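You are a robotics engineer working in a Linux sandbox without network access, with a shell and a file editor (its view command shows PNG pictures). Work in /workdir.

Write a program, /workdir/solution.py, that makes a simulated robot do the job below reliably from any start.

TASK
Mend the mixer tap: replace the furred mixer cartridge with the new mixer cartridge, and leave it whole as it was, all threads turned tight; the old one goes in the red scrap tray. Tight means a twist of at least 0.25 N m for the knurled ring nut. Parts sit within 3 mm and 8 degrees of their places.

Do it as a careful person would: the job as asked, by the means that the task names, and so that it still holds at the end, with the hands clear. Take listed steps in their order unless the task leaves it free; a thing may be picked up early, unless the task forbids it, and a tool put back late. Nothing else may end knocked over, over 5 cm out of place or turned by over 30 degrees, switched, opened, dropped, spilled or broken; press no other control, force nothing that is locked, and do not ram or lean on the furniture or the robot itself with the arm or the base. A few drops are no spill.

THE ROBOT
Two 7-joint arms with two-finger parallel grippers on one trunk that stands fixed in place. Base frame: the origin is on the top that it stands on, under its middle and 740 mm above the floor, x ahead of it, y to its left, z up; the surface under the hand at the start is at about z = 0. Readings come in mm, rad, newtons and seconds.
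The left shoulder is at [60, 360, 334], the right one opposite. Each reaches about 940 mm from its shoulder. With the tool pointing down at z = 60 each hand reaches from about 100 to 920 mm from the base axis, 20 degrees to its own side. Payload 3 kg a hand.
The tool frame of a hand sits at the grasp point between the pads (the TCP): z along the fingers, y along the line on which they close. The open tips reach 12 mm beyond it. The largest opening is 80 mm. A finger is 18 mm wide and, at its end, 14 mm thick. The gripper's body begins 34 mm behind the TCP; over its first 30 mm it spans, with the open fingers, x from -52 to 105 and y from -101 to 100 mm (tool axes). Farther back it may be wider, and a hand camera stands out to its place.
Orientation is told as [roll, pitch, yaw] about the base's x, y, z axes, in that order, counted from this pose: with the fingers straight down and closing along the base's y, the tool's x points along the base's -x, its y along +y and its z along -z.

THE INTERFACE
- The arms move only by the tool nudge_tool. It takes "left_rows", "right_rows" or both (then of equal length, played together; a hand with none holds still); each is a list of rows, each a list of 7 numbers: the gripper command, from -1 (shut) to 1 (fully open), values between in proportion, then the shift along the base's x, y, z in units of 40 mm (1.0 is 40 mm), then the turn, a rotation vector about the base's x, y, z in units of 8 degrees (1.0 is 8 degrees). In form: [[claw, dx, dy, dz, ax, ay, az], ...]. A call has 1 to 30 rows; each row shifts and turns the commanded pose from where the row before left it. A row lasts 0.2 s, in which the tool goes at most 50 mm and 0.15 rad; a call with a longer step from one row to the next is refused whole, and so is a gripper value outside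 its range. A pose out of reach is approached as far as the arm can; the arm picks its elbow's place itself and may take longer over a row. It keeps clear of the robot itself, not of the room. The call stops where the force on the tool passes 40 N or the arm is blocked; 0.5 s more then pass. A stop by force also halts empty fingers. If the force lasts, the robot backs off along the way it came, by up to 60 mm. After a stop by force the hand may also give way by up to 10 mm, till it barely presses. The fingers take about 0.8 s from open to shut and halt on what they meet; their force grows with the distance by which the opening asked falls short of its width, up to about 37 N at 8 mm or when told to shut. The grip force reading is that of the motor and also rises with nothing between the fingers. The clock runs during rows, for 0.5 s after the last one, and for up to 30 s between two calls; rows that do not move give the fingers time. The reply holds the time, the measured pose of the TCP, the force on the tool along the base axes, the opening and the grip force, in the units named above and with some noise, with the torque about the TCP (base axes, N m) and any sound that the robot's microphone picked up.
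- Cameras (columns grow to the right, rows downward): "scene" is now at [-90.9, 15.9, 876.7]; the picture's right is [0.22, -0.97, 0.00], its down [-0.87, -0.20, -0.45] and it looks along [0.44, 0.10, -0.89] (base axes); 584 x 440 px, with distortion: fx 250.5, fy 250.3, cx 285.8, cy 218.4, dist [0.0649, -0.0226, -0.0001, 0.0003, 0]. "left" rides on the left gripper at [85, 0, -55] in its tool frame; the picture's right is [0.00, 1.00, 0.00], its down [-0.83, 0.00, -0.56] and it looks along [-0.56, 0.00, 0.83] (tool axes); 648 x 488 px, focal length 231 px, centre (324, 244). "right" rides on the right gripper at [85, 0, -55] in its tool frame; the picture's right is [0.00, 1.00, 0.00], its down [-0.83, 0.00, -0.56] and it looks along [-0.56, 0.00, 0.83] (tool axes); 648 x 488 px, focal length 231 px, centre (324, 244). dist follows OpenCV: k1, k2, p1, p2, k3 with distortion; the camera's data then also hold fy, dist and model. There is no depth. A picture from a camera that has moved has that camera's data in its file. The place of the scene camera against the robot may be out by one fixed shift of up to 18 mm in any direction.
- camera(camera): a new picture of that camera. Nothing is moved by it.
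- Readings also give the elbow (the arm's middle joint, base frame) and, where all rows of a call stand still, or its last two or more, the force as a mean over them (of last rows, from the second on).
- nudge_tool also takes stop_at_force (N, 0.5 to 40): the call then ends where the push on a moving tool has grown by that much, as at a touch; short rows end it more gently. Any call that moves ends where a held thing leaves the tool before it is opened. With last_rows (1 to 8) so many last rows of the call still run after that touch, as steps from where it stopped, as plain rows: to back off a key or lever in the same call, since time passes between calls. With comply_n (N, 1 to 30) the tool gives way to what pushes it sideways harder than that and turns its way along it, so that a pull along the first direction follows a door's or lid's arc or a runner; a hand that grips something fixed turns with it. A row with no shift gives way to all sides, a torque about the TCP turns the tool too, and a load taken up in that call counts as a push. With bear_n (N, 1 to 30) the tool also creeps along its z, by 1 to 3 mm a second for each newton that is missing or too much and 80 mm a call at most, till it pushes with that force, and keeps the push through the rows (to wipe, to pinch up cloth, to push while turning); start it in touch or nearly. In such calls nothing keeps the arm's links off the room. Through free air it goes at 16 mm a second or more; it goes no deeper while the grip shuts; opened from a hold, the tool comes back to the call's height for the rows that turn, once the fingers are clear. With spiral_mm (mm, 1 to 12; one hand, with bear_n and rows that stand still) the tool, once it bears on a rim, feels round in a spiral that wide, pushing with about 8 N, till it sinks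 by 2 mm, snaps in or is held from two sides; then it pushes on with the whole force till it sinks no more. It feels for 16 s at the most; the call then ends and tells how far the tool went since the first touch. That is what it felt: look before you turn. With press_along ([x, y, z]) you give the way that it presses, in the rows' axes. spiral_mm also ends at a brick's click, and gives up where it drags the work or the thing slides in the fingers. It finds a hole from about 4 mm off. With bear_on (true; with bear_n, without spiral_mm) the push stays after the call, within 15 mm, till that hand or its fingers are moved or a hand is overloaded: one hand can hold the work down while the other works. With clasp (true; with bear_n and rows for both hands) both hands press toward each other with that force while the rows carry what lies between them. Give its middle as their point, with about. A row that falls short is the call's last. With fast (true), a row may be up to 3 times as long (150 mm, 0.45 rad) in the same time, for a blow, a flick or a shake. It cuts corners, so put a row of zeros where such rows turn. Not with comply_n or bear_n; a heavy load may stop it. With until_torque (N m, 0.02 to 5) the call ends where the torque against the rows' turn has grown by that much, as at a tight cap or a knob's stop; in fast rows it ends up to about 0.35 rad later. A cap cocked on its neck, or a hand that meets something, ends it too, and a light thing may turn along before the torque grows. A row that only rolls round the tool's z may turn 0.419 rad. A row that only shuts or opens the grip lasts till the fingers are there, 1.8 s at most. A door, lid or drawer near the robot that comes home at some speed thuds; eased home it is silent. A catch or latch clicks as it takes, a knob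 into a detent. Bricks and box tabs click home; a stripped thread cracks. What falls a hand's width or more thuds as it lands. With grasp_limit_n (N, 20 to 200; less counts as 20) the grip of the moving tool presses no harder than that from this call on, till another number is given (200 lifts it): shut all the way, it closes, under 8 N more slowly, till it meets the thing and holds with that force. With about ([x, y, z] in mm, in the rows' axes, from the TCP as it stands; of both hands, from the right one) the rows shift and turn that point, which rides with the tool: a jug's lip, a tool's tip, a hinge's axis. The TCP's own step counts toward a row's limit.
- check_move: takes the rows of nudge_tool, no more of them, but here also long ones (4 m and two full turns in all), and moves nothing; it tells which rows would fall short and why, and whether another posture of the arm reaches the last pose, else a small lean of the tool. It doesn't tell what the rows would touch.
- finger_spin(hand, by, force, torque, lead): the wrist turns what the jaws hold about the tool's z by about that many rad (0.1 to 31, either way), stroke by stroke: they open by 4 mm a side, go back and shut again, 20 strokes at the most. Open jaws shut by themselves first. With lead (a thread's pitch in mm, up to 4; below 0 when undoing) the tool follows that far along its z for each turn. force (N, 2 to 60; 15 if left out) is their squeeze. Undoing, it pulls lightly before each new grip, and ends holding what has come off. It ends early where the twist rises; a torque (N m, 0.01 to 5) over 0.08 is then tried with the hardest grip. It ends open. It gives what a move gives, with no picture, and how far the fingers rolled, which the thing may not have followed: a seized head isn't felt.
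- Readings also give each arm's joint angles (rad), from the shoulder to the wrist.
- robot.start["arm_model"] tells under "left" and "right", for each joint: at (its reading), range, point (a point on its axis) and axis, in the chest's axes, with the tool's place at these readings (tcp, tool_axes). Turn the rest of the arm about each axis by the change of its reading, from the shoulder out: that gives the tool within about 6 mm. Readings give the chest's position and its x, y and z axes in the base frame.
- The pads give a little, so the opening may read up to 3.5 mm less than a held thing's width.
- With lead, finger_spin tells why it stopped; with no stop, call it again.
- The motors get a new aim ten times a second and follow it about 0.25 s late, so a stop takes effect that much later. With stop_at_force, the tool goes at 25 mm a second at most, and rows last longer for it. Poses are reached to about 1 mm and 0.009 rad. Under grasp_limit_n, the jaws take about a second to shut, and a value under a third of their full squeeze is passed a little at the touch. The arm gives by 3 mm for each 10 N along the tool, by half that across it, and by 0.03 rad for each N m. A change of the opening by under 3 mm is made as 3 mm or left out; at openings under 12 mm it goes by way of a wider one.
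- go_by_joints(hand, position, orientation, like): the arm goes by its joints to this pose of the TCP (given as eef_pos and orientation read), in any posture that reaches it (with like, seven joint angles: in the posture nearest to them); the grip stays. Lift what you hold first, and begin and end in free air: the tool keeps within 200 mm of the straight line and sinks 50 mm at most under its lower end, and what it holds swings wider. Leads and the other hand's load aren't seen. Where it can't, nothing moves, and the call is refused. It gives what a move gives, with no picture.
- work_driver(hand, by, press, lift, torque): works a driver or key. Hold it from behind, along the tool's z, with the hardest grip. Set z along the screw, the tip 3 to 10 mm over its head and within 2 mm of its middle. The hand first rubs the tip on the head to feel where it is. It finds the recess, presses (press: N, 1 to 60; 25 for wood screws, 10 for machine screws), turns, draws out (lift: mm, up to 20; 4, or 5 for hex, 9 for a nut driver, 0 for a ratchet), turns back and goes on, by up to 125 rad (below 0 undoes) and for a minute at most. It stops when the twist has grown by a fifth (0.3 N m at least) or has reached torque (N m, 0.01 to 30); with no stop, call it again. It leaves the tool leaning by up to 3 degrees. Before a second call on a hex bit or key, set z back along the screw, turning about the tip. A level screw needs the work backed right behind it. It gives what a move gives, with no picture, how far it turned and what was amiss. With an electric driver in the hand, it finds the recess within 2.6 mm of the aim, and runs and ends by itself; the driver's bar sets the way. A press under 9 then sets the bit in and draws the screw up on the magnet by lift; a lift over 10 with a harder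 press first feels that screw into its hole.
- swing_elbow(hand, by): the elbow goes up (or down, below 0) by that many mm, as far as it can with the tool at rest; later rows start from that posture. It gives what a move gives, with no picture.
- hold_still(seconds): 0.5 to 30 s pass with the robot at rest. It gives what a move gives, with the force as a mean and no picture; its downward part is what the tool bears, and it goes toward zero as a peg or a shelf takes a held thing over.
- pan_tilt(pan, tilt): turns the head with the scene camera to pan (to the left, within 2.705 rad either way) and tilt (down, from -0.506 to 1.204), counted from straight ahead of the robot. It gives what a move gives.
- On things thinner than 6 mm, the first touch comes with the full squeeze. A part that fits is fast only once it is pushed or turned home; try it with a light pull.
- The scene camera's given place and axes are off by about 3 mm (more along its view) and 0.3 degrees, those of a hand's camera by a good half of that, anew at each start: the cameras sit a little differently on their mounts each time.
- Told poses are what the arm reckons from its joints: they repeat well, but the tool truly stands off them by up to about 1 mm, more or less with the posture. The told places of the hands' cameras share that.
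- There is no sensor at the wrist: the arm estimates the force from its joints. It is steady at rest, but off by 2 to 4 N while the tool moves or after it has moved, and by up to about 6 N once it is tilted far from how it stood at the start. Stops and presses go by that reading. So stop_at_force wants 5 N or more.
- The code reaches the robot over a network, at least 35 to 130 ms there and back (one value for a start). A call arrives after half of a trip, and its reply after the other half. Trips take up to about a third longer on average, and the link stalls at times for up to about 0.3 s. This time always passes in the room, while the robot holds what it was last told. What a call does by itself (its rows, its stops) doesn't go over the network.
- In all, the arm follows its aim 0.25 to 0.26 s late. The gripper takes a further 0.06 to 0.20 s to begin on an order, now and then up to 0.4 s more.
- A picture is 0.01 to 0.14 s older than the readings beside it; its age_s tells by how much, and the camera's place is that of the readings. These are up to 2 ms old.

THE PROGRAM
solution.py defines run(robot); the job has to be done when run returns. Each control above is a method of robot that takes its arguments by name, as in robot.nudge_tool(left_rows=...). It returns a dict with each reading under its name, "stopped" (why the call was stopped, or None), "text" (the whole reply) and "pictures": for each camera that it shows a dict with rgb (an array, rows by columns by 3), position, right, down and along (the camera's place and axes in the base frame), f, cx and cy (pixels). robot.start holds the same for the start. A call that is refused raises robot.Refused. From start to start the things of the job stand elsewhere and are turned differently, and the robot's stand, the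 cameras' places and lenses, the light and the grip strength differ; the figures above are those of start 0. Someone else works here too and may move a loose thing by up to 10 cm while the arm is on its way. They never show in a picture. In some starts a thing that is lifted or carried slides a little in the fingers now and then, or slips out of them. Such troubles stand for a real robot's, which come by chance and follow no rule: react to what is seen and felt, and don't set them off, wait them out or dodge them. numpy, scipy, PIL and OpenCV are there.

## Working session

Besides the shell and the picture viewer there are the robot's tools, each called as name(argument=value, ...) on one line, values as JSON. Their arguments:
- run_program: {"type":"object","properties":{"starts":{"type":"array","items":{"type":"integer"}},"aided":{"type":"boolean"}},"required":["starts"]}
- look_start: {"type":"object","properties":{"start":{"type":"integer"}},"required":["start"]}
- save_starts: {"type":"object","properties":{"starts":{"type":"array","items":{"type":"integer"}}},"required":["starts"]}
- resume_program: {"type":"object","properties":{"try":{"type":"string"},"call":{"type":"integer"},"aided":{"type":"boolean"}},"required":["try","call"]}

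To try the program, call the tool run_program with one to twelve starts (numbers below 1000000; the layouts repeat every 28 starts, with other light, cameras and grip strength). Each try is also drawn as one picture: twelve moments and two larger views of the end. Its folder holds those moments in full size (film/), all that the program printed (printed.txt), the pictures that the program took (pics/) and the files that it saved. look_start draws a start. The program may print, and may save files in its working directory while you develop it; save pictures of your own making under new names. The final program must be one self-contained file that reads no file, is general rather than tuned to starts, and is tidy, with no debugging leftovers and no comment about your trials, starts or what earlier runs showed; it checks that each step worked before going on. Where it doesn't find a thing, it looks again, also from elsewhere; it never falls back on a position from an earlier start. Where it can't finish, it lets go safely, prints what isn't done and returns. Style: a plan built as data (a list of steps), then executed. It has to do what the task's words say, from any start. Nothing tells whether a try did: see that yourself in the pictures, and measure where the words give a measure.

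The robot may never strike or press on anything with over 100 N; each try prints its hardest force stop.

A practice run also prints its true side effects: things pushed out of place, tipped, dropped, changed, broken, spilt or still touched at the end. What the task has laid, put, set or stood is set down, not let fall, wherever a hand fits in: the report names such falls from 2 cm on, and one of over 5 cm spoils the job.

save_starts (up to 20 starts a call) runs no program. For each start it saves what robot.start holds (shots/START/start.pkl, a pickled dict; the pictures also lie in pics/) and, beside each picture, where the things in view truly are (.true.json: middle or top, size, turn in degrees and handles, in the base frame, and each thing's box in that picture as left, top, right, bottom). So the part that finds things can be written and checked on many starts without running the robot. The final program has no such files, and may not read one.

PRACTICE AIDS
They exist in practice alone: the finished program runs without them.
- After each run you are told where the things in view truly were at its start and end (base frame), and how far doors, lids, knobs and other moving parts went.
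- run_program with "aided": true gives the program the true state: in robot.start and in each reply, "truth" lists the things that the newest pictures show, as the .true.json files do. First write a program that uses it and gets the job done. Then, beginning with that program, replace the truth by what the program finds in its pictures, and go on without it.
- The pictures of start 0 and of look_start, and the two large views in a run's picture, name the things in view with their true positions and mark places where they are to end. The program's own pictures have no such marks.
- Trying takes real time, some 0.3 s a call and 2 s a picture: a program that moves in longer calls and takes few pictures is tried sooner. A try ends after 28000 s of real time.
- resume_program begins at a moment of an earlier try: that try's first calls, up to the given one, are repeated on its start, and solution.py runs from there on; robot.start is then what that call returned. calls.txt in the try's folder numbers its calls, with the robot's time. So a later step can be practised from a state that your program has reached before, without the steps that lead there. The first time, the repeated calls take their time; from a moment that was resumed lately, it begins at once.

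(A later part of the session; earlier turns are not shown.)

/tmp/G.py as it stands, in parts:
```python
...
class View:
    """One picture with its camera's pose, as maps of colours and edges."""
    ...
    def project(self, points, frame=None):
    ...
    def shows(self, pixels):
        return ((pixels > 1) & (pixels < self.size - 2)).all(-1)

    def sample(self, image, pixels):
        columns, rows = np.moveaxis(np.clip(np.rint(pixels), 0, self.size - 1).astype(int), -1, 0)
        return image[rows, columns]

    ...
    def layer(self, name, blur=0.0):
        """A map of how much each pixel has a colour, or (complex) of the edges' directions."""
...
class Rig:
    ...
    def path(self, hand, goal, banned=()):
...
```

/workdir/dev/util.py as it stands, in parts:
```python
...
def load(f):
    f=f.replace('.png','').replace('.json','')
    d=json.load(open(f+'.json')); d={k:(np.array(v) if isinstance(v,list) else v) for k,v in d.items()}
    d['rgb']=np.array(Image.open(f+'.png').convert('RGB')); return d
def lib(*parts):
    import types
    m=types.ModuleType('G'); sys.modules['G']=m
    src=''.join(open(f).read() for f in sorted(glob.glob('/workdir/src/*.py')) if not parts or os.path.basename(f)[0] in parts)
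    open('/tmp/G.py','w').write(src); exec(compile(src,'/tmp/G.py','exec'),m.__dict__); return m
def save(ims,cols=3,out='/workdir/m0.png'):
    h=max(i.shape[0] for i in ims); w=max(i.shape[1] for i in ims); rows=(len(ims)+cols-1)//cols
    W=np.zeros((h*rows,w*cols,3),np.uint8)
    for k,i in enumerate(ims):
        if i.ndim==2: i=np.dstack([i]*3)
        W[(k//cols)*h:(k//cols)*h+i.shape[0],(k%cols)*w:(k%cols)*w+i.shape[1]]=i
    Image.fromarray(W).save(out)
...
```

```bash
cd /workdir && mkdir -p data && for s in $(seq 0 27); do cp $(ls runs/0{19,20,21}_start$s/scene.pkl 2>/dev/null) data/scene$s.pkl; done; cat > dev/t10.py <<'E'
import sys,time; sys.path.insert(0,'dev')
from util import *
G=lib('a','b')
W=np.array([(60,y,z) for y in (-360,360) for z in (120,160,200,240,280,320)],float)
ims=[];maps=[]
xs,ys=np.arange(900,-500,-10),np.arange(750,-750,-10)
P=np.stack([*np.meshgrid(xs,ys,indexing='ij'),np.zeros((len(xs),len(ys)))],-1)
for s in range(28):
    r=pickle.load(open(f'data/scene{s}.pkl','rb')); v=G.View(r['pictures']['scene'],np.eye(4),W)
    px=v.project(P); rgb=v.sample(r['pictures']['scene']['rgb'],px)*v.shows(px)[...,None]; t=v.sample(v.layer('table'),px)*v.shows(px)
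    im=rgb.copy(); im[t>.5]=(im[t>.5]*.5+np.array([255,0,255])*.5)
    maps.append(cv2.resize(im.astype('u1'),None,fx=1.7,fy=1.7,interpolation=cv2.INTER_NEAREST))
    if s in (11,17,18,16): ims.append(r['pictures']['scene']['rgb'])
save(maps,7); save(ims,2,'m1.png')
E
python3 dev/t10.py
```

```text
(no output)
```

View /workdir/m0.png

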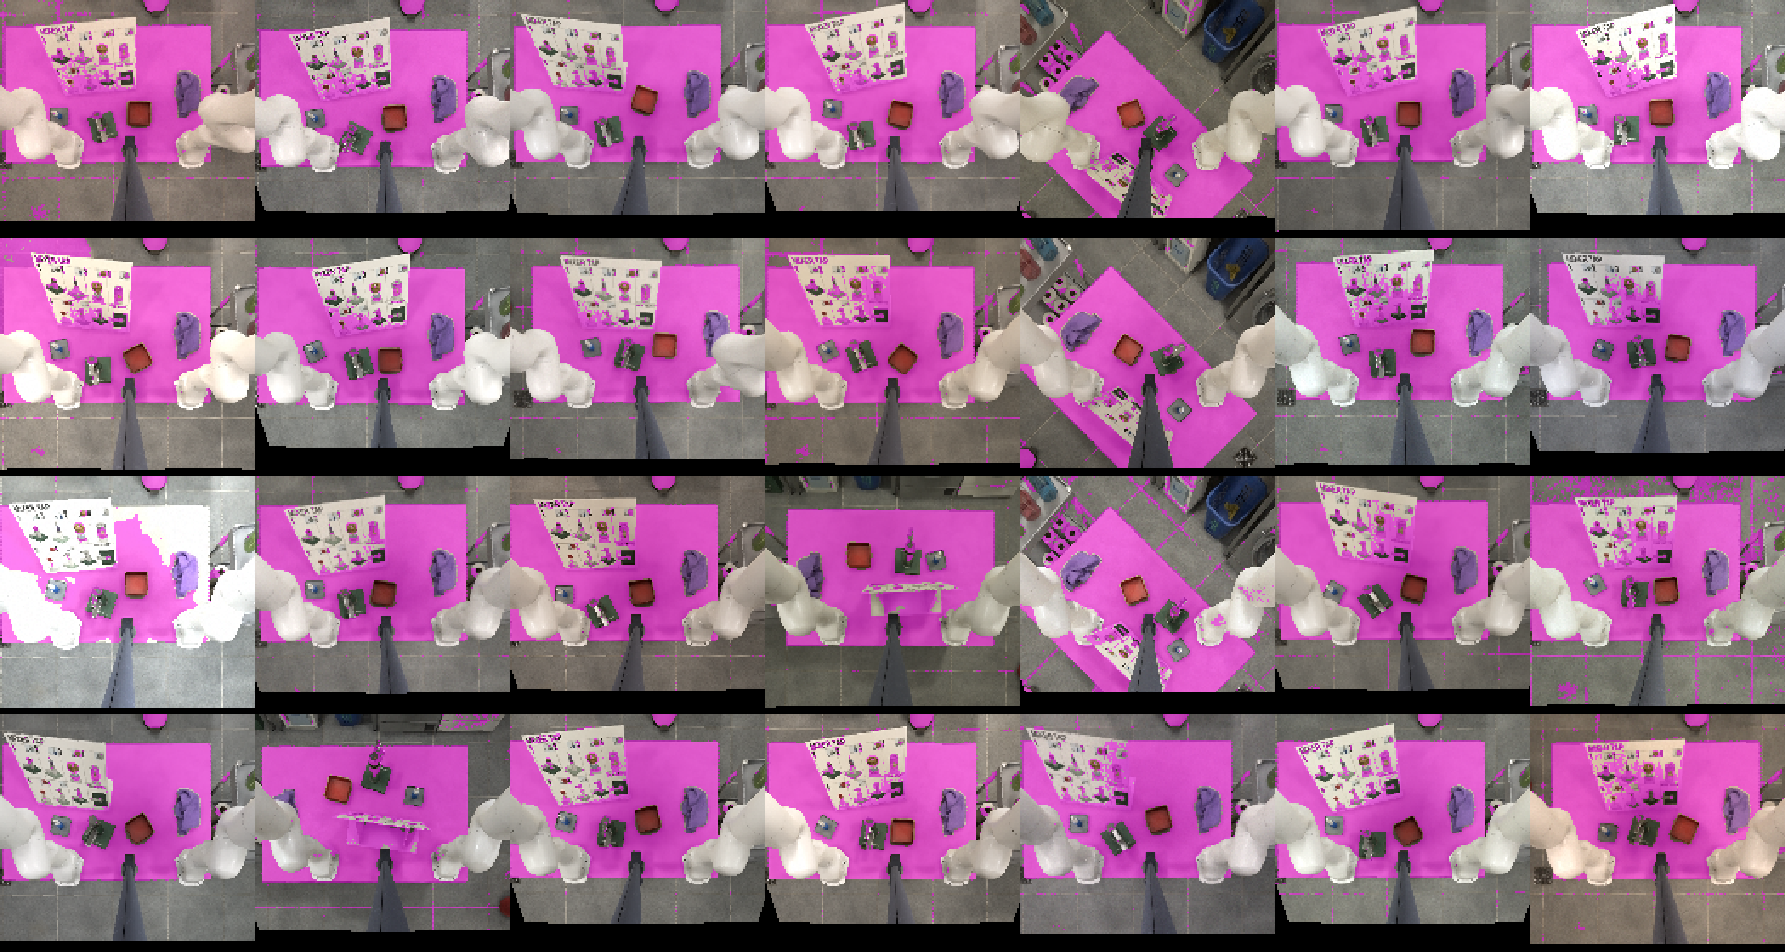

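View /workdir/m1.png

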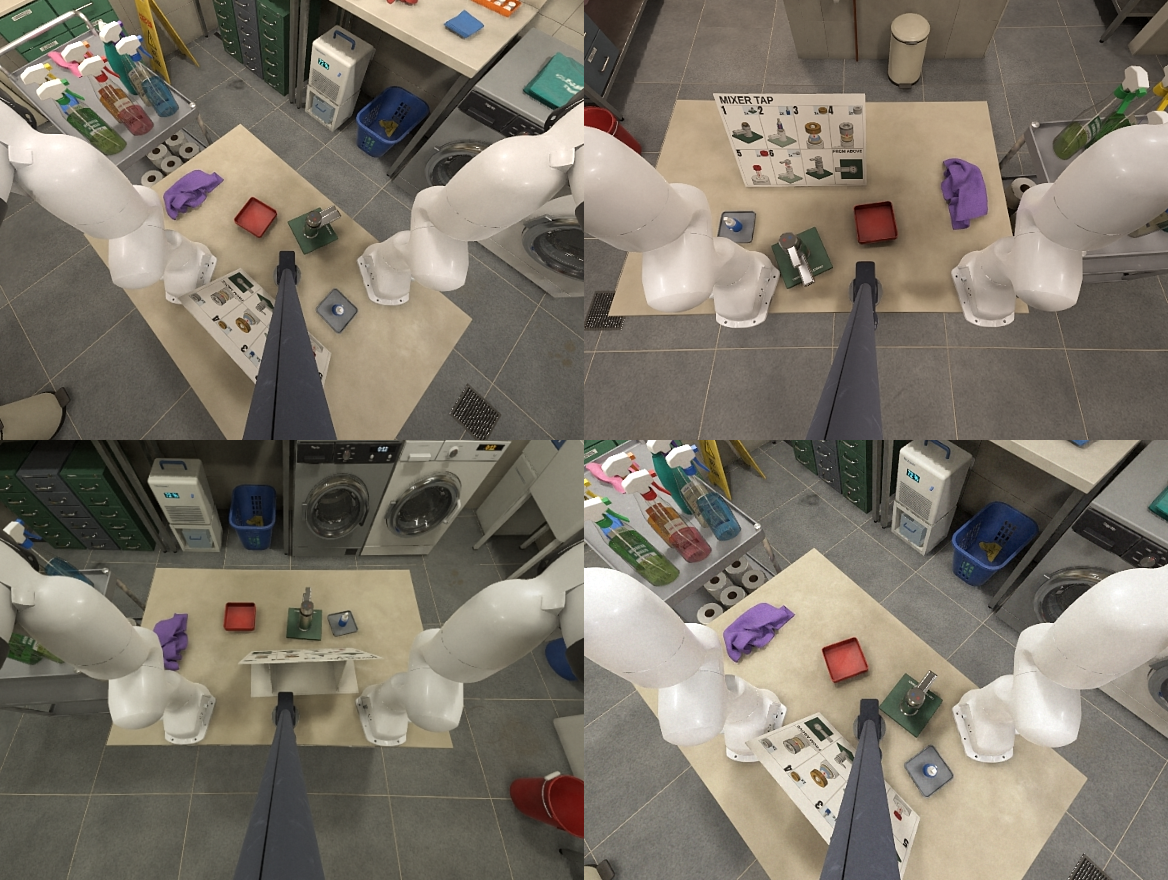

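```bash
cd /workdir && python3 - <<'E'
import sys; sys.path.insert(0,'dev')
from util import *
R=[]
for s in range(28):
    o=[]
    for c in ('scene','left','right'):
        im=load(f'shots/{s}/pics/000_{c}')['rgb']; g=im.astype(float).mean(-1)
        n=np.median(np.abs(cv2.Laplacian(g,-1)))
        o.append(f"{c[0]} mean {g.mean():4.0f} sat {(im.max(-1)>252).mean():.2f} noise {n:4.1f}"); R.append((g.mean(),(im.max(-1)>252).mean(),n,s,c))
    print(s,' | '.join(o))
H=[r for r in R if r[4]!='scene']
pick=sorted(H,key=lambda r:-r[1])[:2]+sorted(H)[:1]+sorted(H,key=lambda r:-r[2])[:1]+sorted(H,key=lambda r:r[2])[:1]
print(pick)
save([pickle.load(open('data/scene14.pkl','rb'))['pictures']['scene']['rgb']]+[load(f'shots/{s}/pics/000_{c}')['rgb'] for *_,s,c in pick],3)
E
```

```text
0 s mean  136 sat 0.02 noise  5.0 | l mean  131 sat 0.00 noise  2.0 | r mean  148 sat 0.00 noise  6.0
1 s mean  135 sat 0.00 noise  6.7 | l mean  118 sat 0.00 noise  6.0 | r mean  125 sat 0.00 noise  6.3
2 s mean  133 sat 0.00 noise  3.7 | l mean  135 sat 0.00 noise  2.3 | r mean  118 sat 0.00 noise  2.3
3 s mean  142 sat 0.04 noise  3.0 | l mean  134 sat 0.00 noise  3.0 | r mean  155 sat 0.00 noise  3.3
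4 s mean  118 sat 0.00 noise  5.0 | l mean  106 sat 0.00 noise  2.3 | r mean  105 sat 0.00 noise  2.7
5 s mean  129 sat 0.03 noise  3.0 | l mean  117 sat 0.00 noise  3.0 | r mean  134 sat 0.00 noise  2.0
6 s mean  168 sat 0.11 noise  6.3 | l mean  129 sat 0.00 noise  4.7 | r mean  160 sat 0.03 noise  2.3
7 s mean  162 sat 0.15 noise  4.0 | l mean  129 sat 0.00 noise  5.0 | r mean  131 sat 0.00 noise  2.0
8 s mean  146 sat 0.03 noise  3.7 | l mean  148 sat 0.00 noise  2.3 | r mean  127 sat 0.00 noise  2.3
9 s mean  135 sat 0.00 noise  4.3 | l mean  120 sat 0.00 noise  4.7 | r mean  133 sat 0.00 noise  3.7
10 s mean  129 sat 0.02 noise  2.7 | l mean  129 sat 0.00 noise  4.3 | r mean  119 sat 0.00 noise  4.3
11 s mean  132 sat 0.08 noise  4.3 | l mean  105 sat 0.00 noise  3.0 | r mean  119 sat 0.00 noise  4.0
12 s mean  139 sat 0.02 noise  6.7 | l mean  101 sat 0.00 noise  3.0 | r mean  121 sat 0.00 noise  2.3
13 s mean  127 sat 0.00 noise  4.3 | l mean  141 sat 0.00 noise  4.0 | r mean  108 sat 0.00 noise  2.0
14 s mean  177 sat 0.25 noise  4.7 | l mean  134 sat 0.00 noise  3.0 | r mean  125 sat 0.00 noise  2.3
15 s mean  137 sat 0.02 noise  4.7 | l mean  122 sat 0.00 noise  5.0 | r mean  132 sat 0.00 noise  4.0
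16 s mean  125 sat 0.00 noise  3.7 | l mean  135 sat 0.00 noise  2.3 | r mean  112 sat 0.00 noise  5.3
17 s mean  110 sat 0.00 noise  3.3 | l mean  125 sat 0.00 noise  2.7 | r mean  114 sat 0.00 noise  2.3
18 s mean  147 sat 0.02 noise  6.0 | l mean  110 sat 0.00 noise  2.7 | r mean  119 sat 0.00 noise  4.7
19 s mean  124 sat 0.00 noise  2.3 | l mean  122 sat 0.00 noise  3.0 | r mean  132 sat 0.00 noise  5.3
20 s mean  133 sat 0.00 noise  5.7 | l mean  127 sat 0.00 noise  5.3 | r mean  143 sat 0.00 noise  4.3
21 s mean  136 sat 0.02 noise  3.7 | l mean  121 sat 0.00 noise  5.7 | r mean  130 sat 0.00 noise  2.7
22 s mean  122 sat 0.00 noise  4.3 | l mean  109 sat 0.00 noise  4.7 | r mean  113 sat 0.00 noise  2.7
23 s mean  129 sat 0.00 noise  4.0 | l mean  124 sat 0.00 noise  4.0 | r mean  133 sat 0.00 noise  2.3
24 s mean  141 sat 0.04 noise  3.7 | l mean  122 sat 0.00 noise  3.0 | r mean  128 sat 0.00 noise  3.0
25 s mean  134 sat 0.00 noise  5.3 | l mean  124 sat 0.00 noise  3.0 | r mean  131 sat 0.00 noise  2.0
26 s mean  141 sat 0.01 noise  4.0 | l mean  133 sat 0.00 noise  3.3 | r mean  128 sat 0.00 noise  2.0
27 s mean  132 sat 0.05 noise  5.0 | l mean  110 sat 0.00 noise  2.3 | r mean  126 sat 0.00 noise  2.0
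[(np.float64(160.38356144167847), np.float64(0.03276791135397693), np.float64(2.3333333333333144), 6, 'right'), (np.float64(154.53550436821155), np.float64(0.004436728395061728), np.float64(3.3333333333333712), 3, 'right'), (np.float64(100.79312871044998), np.float64(0.0), np.float64(3.0), 12, 'left'), (np.float64(124.60804366524995), np.float64(0.0), np.float64(6.3333333333333215), 1, 'right'), (np.float64(107.86597053565404), np.float64(0.0), np.float64(1.9999999999999787), 13, 'right')]
```

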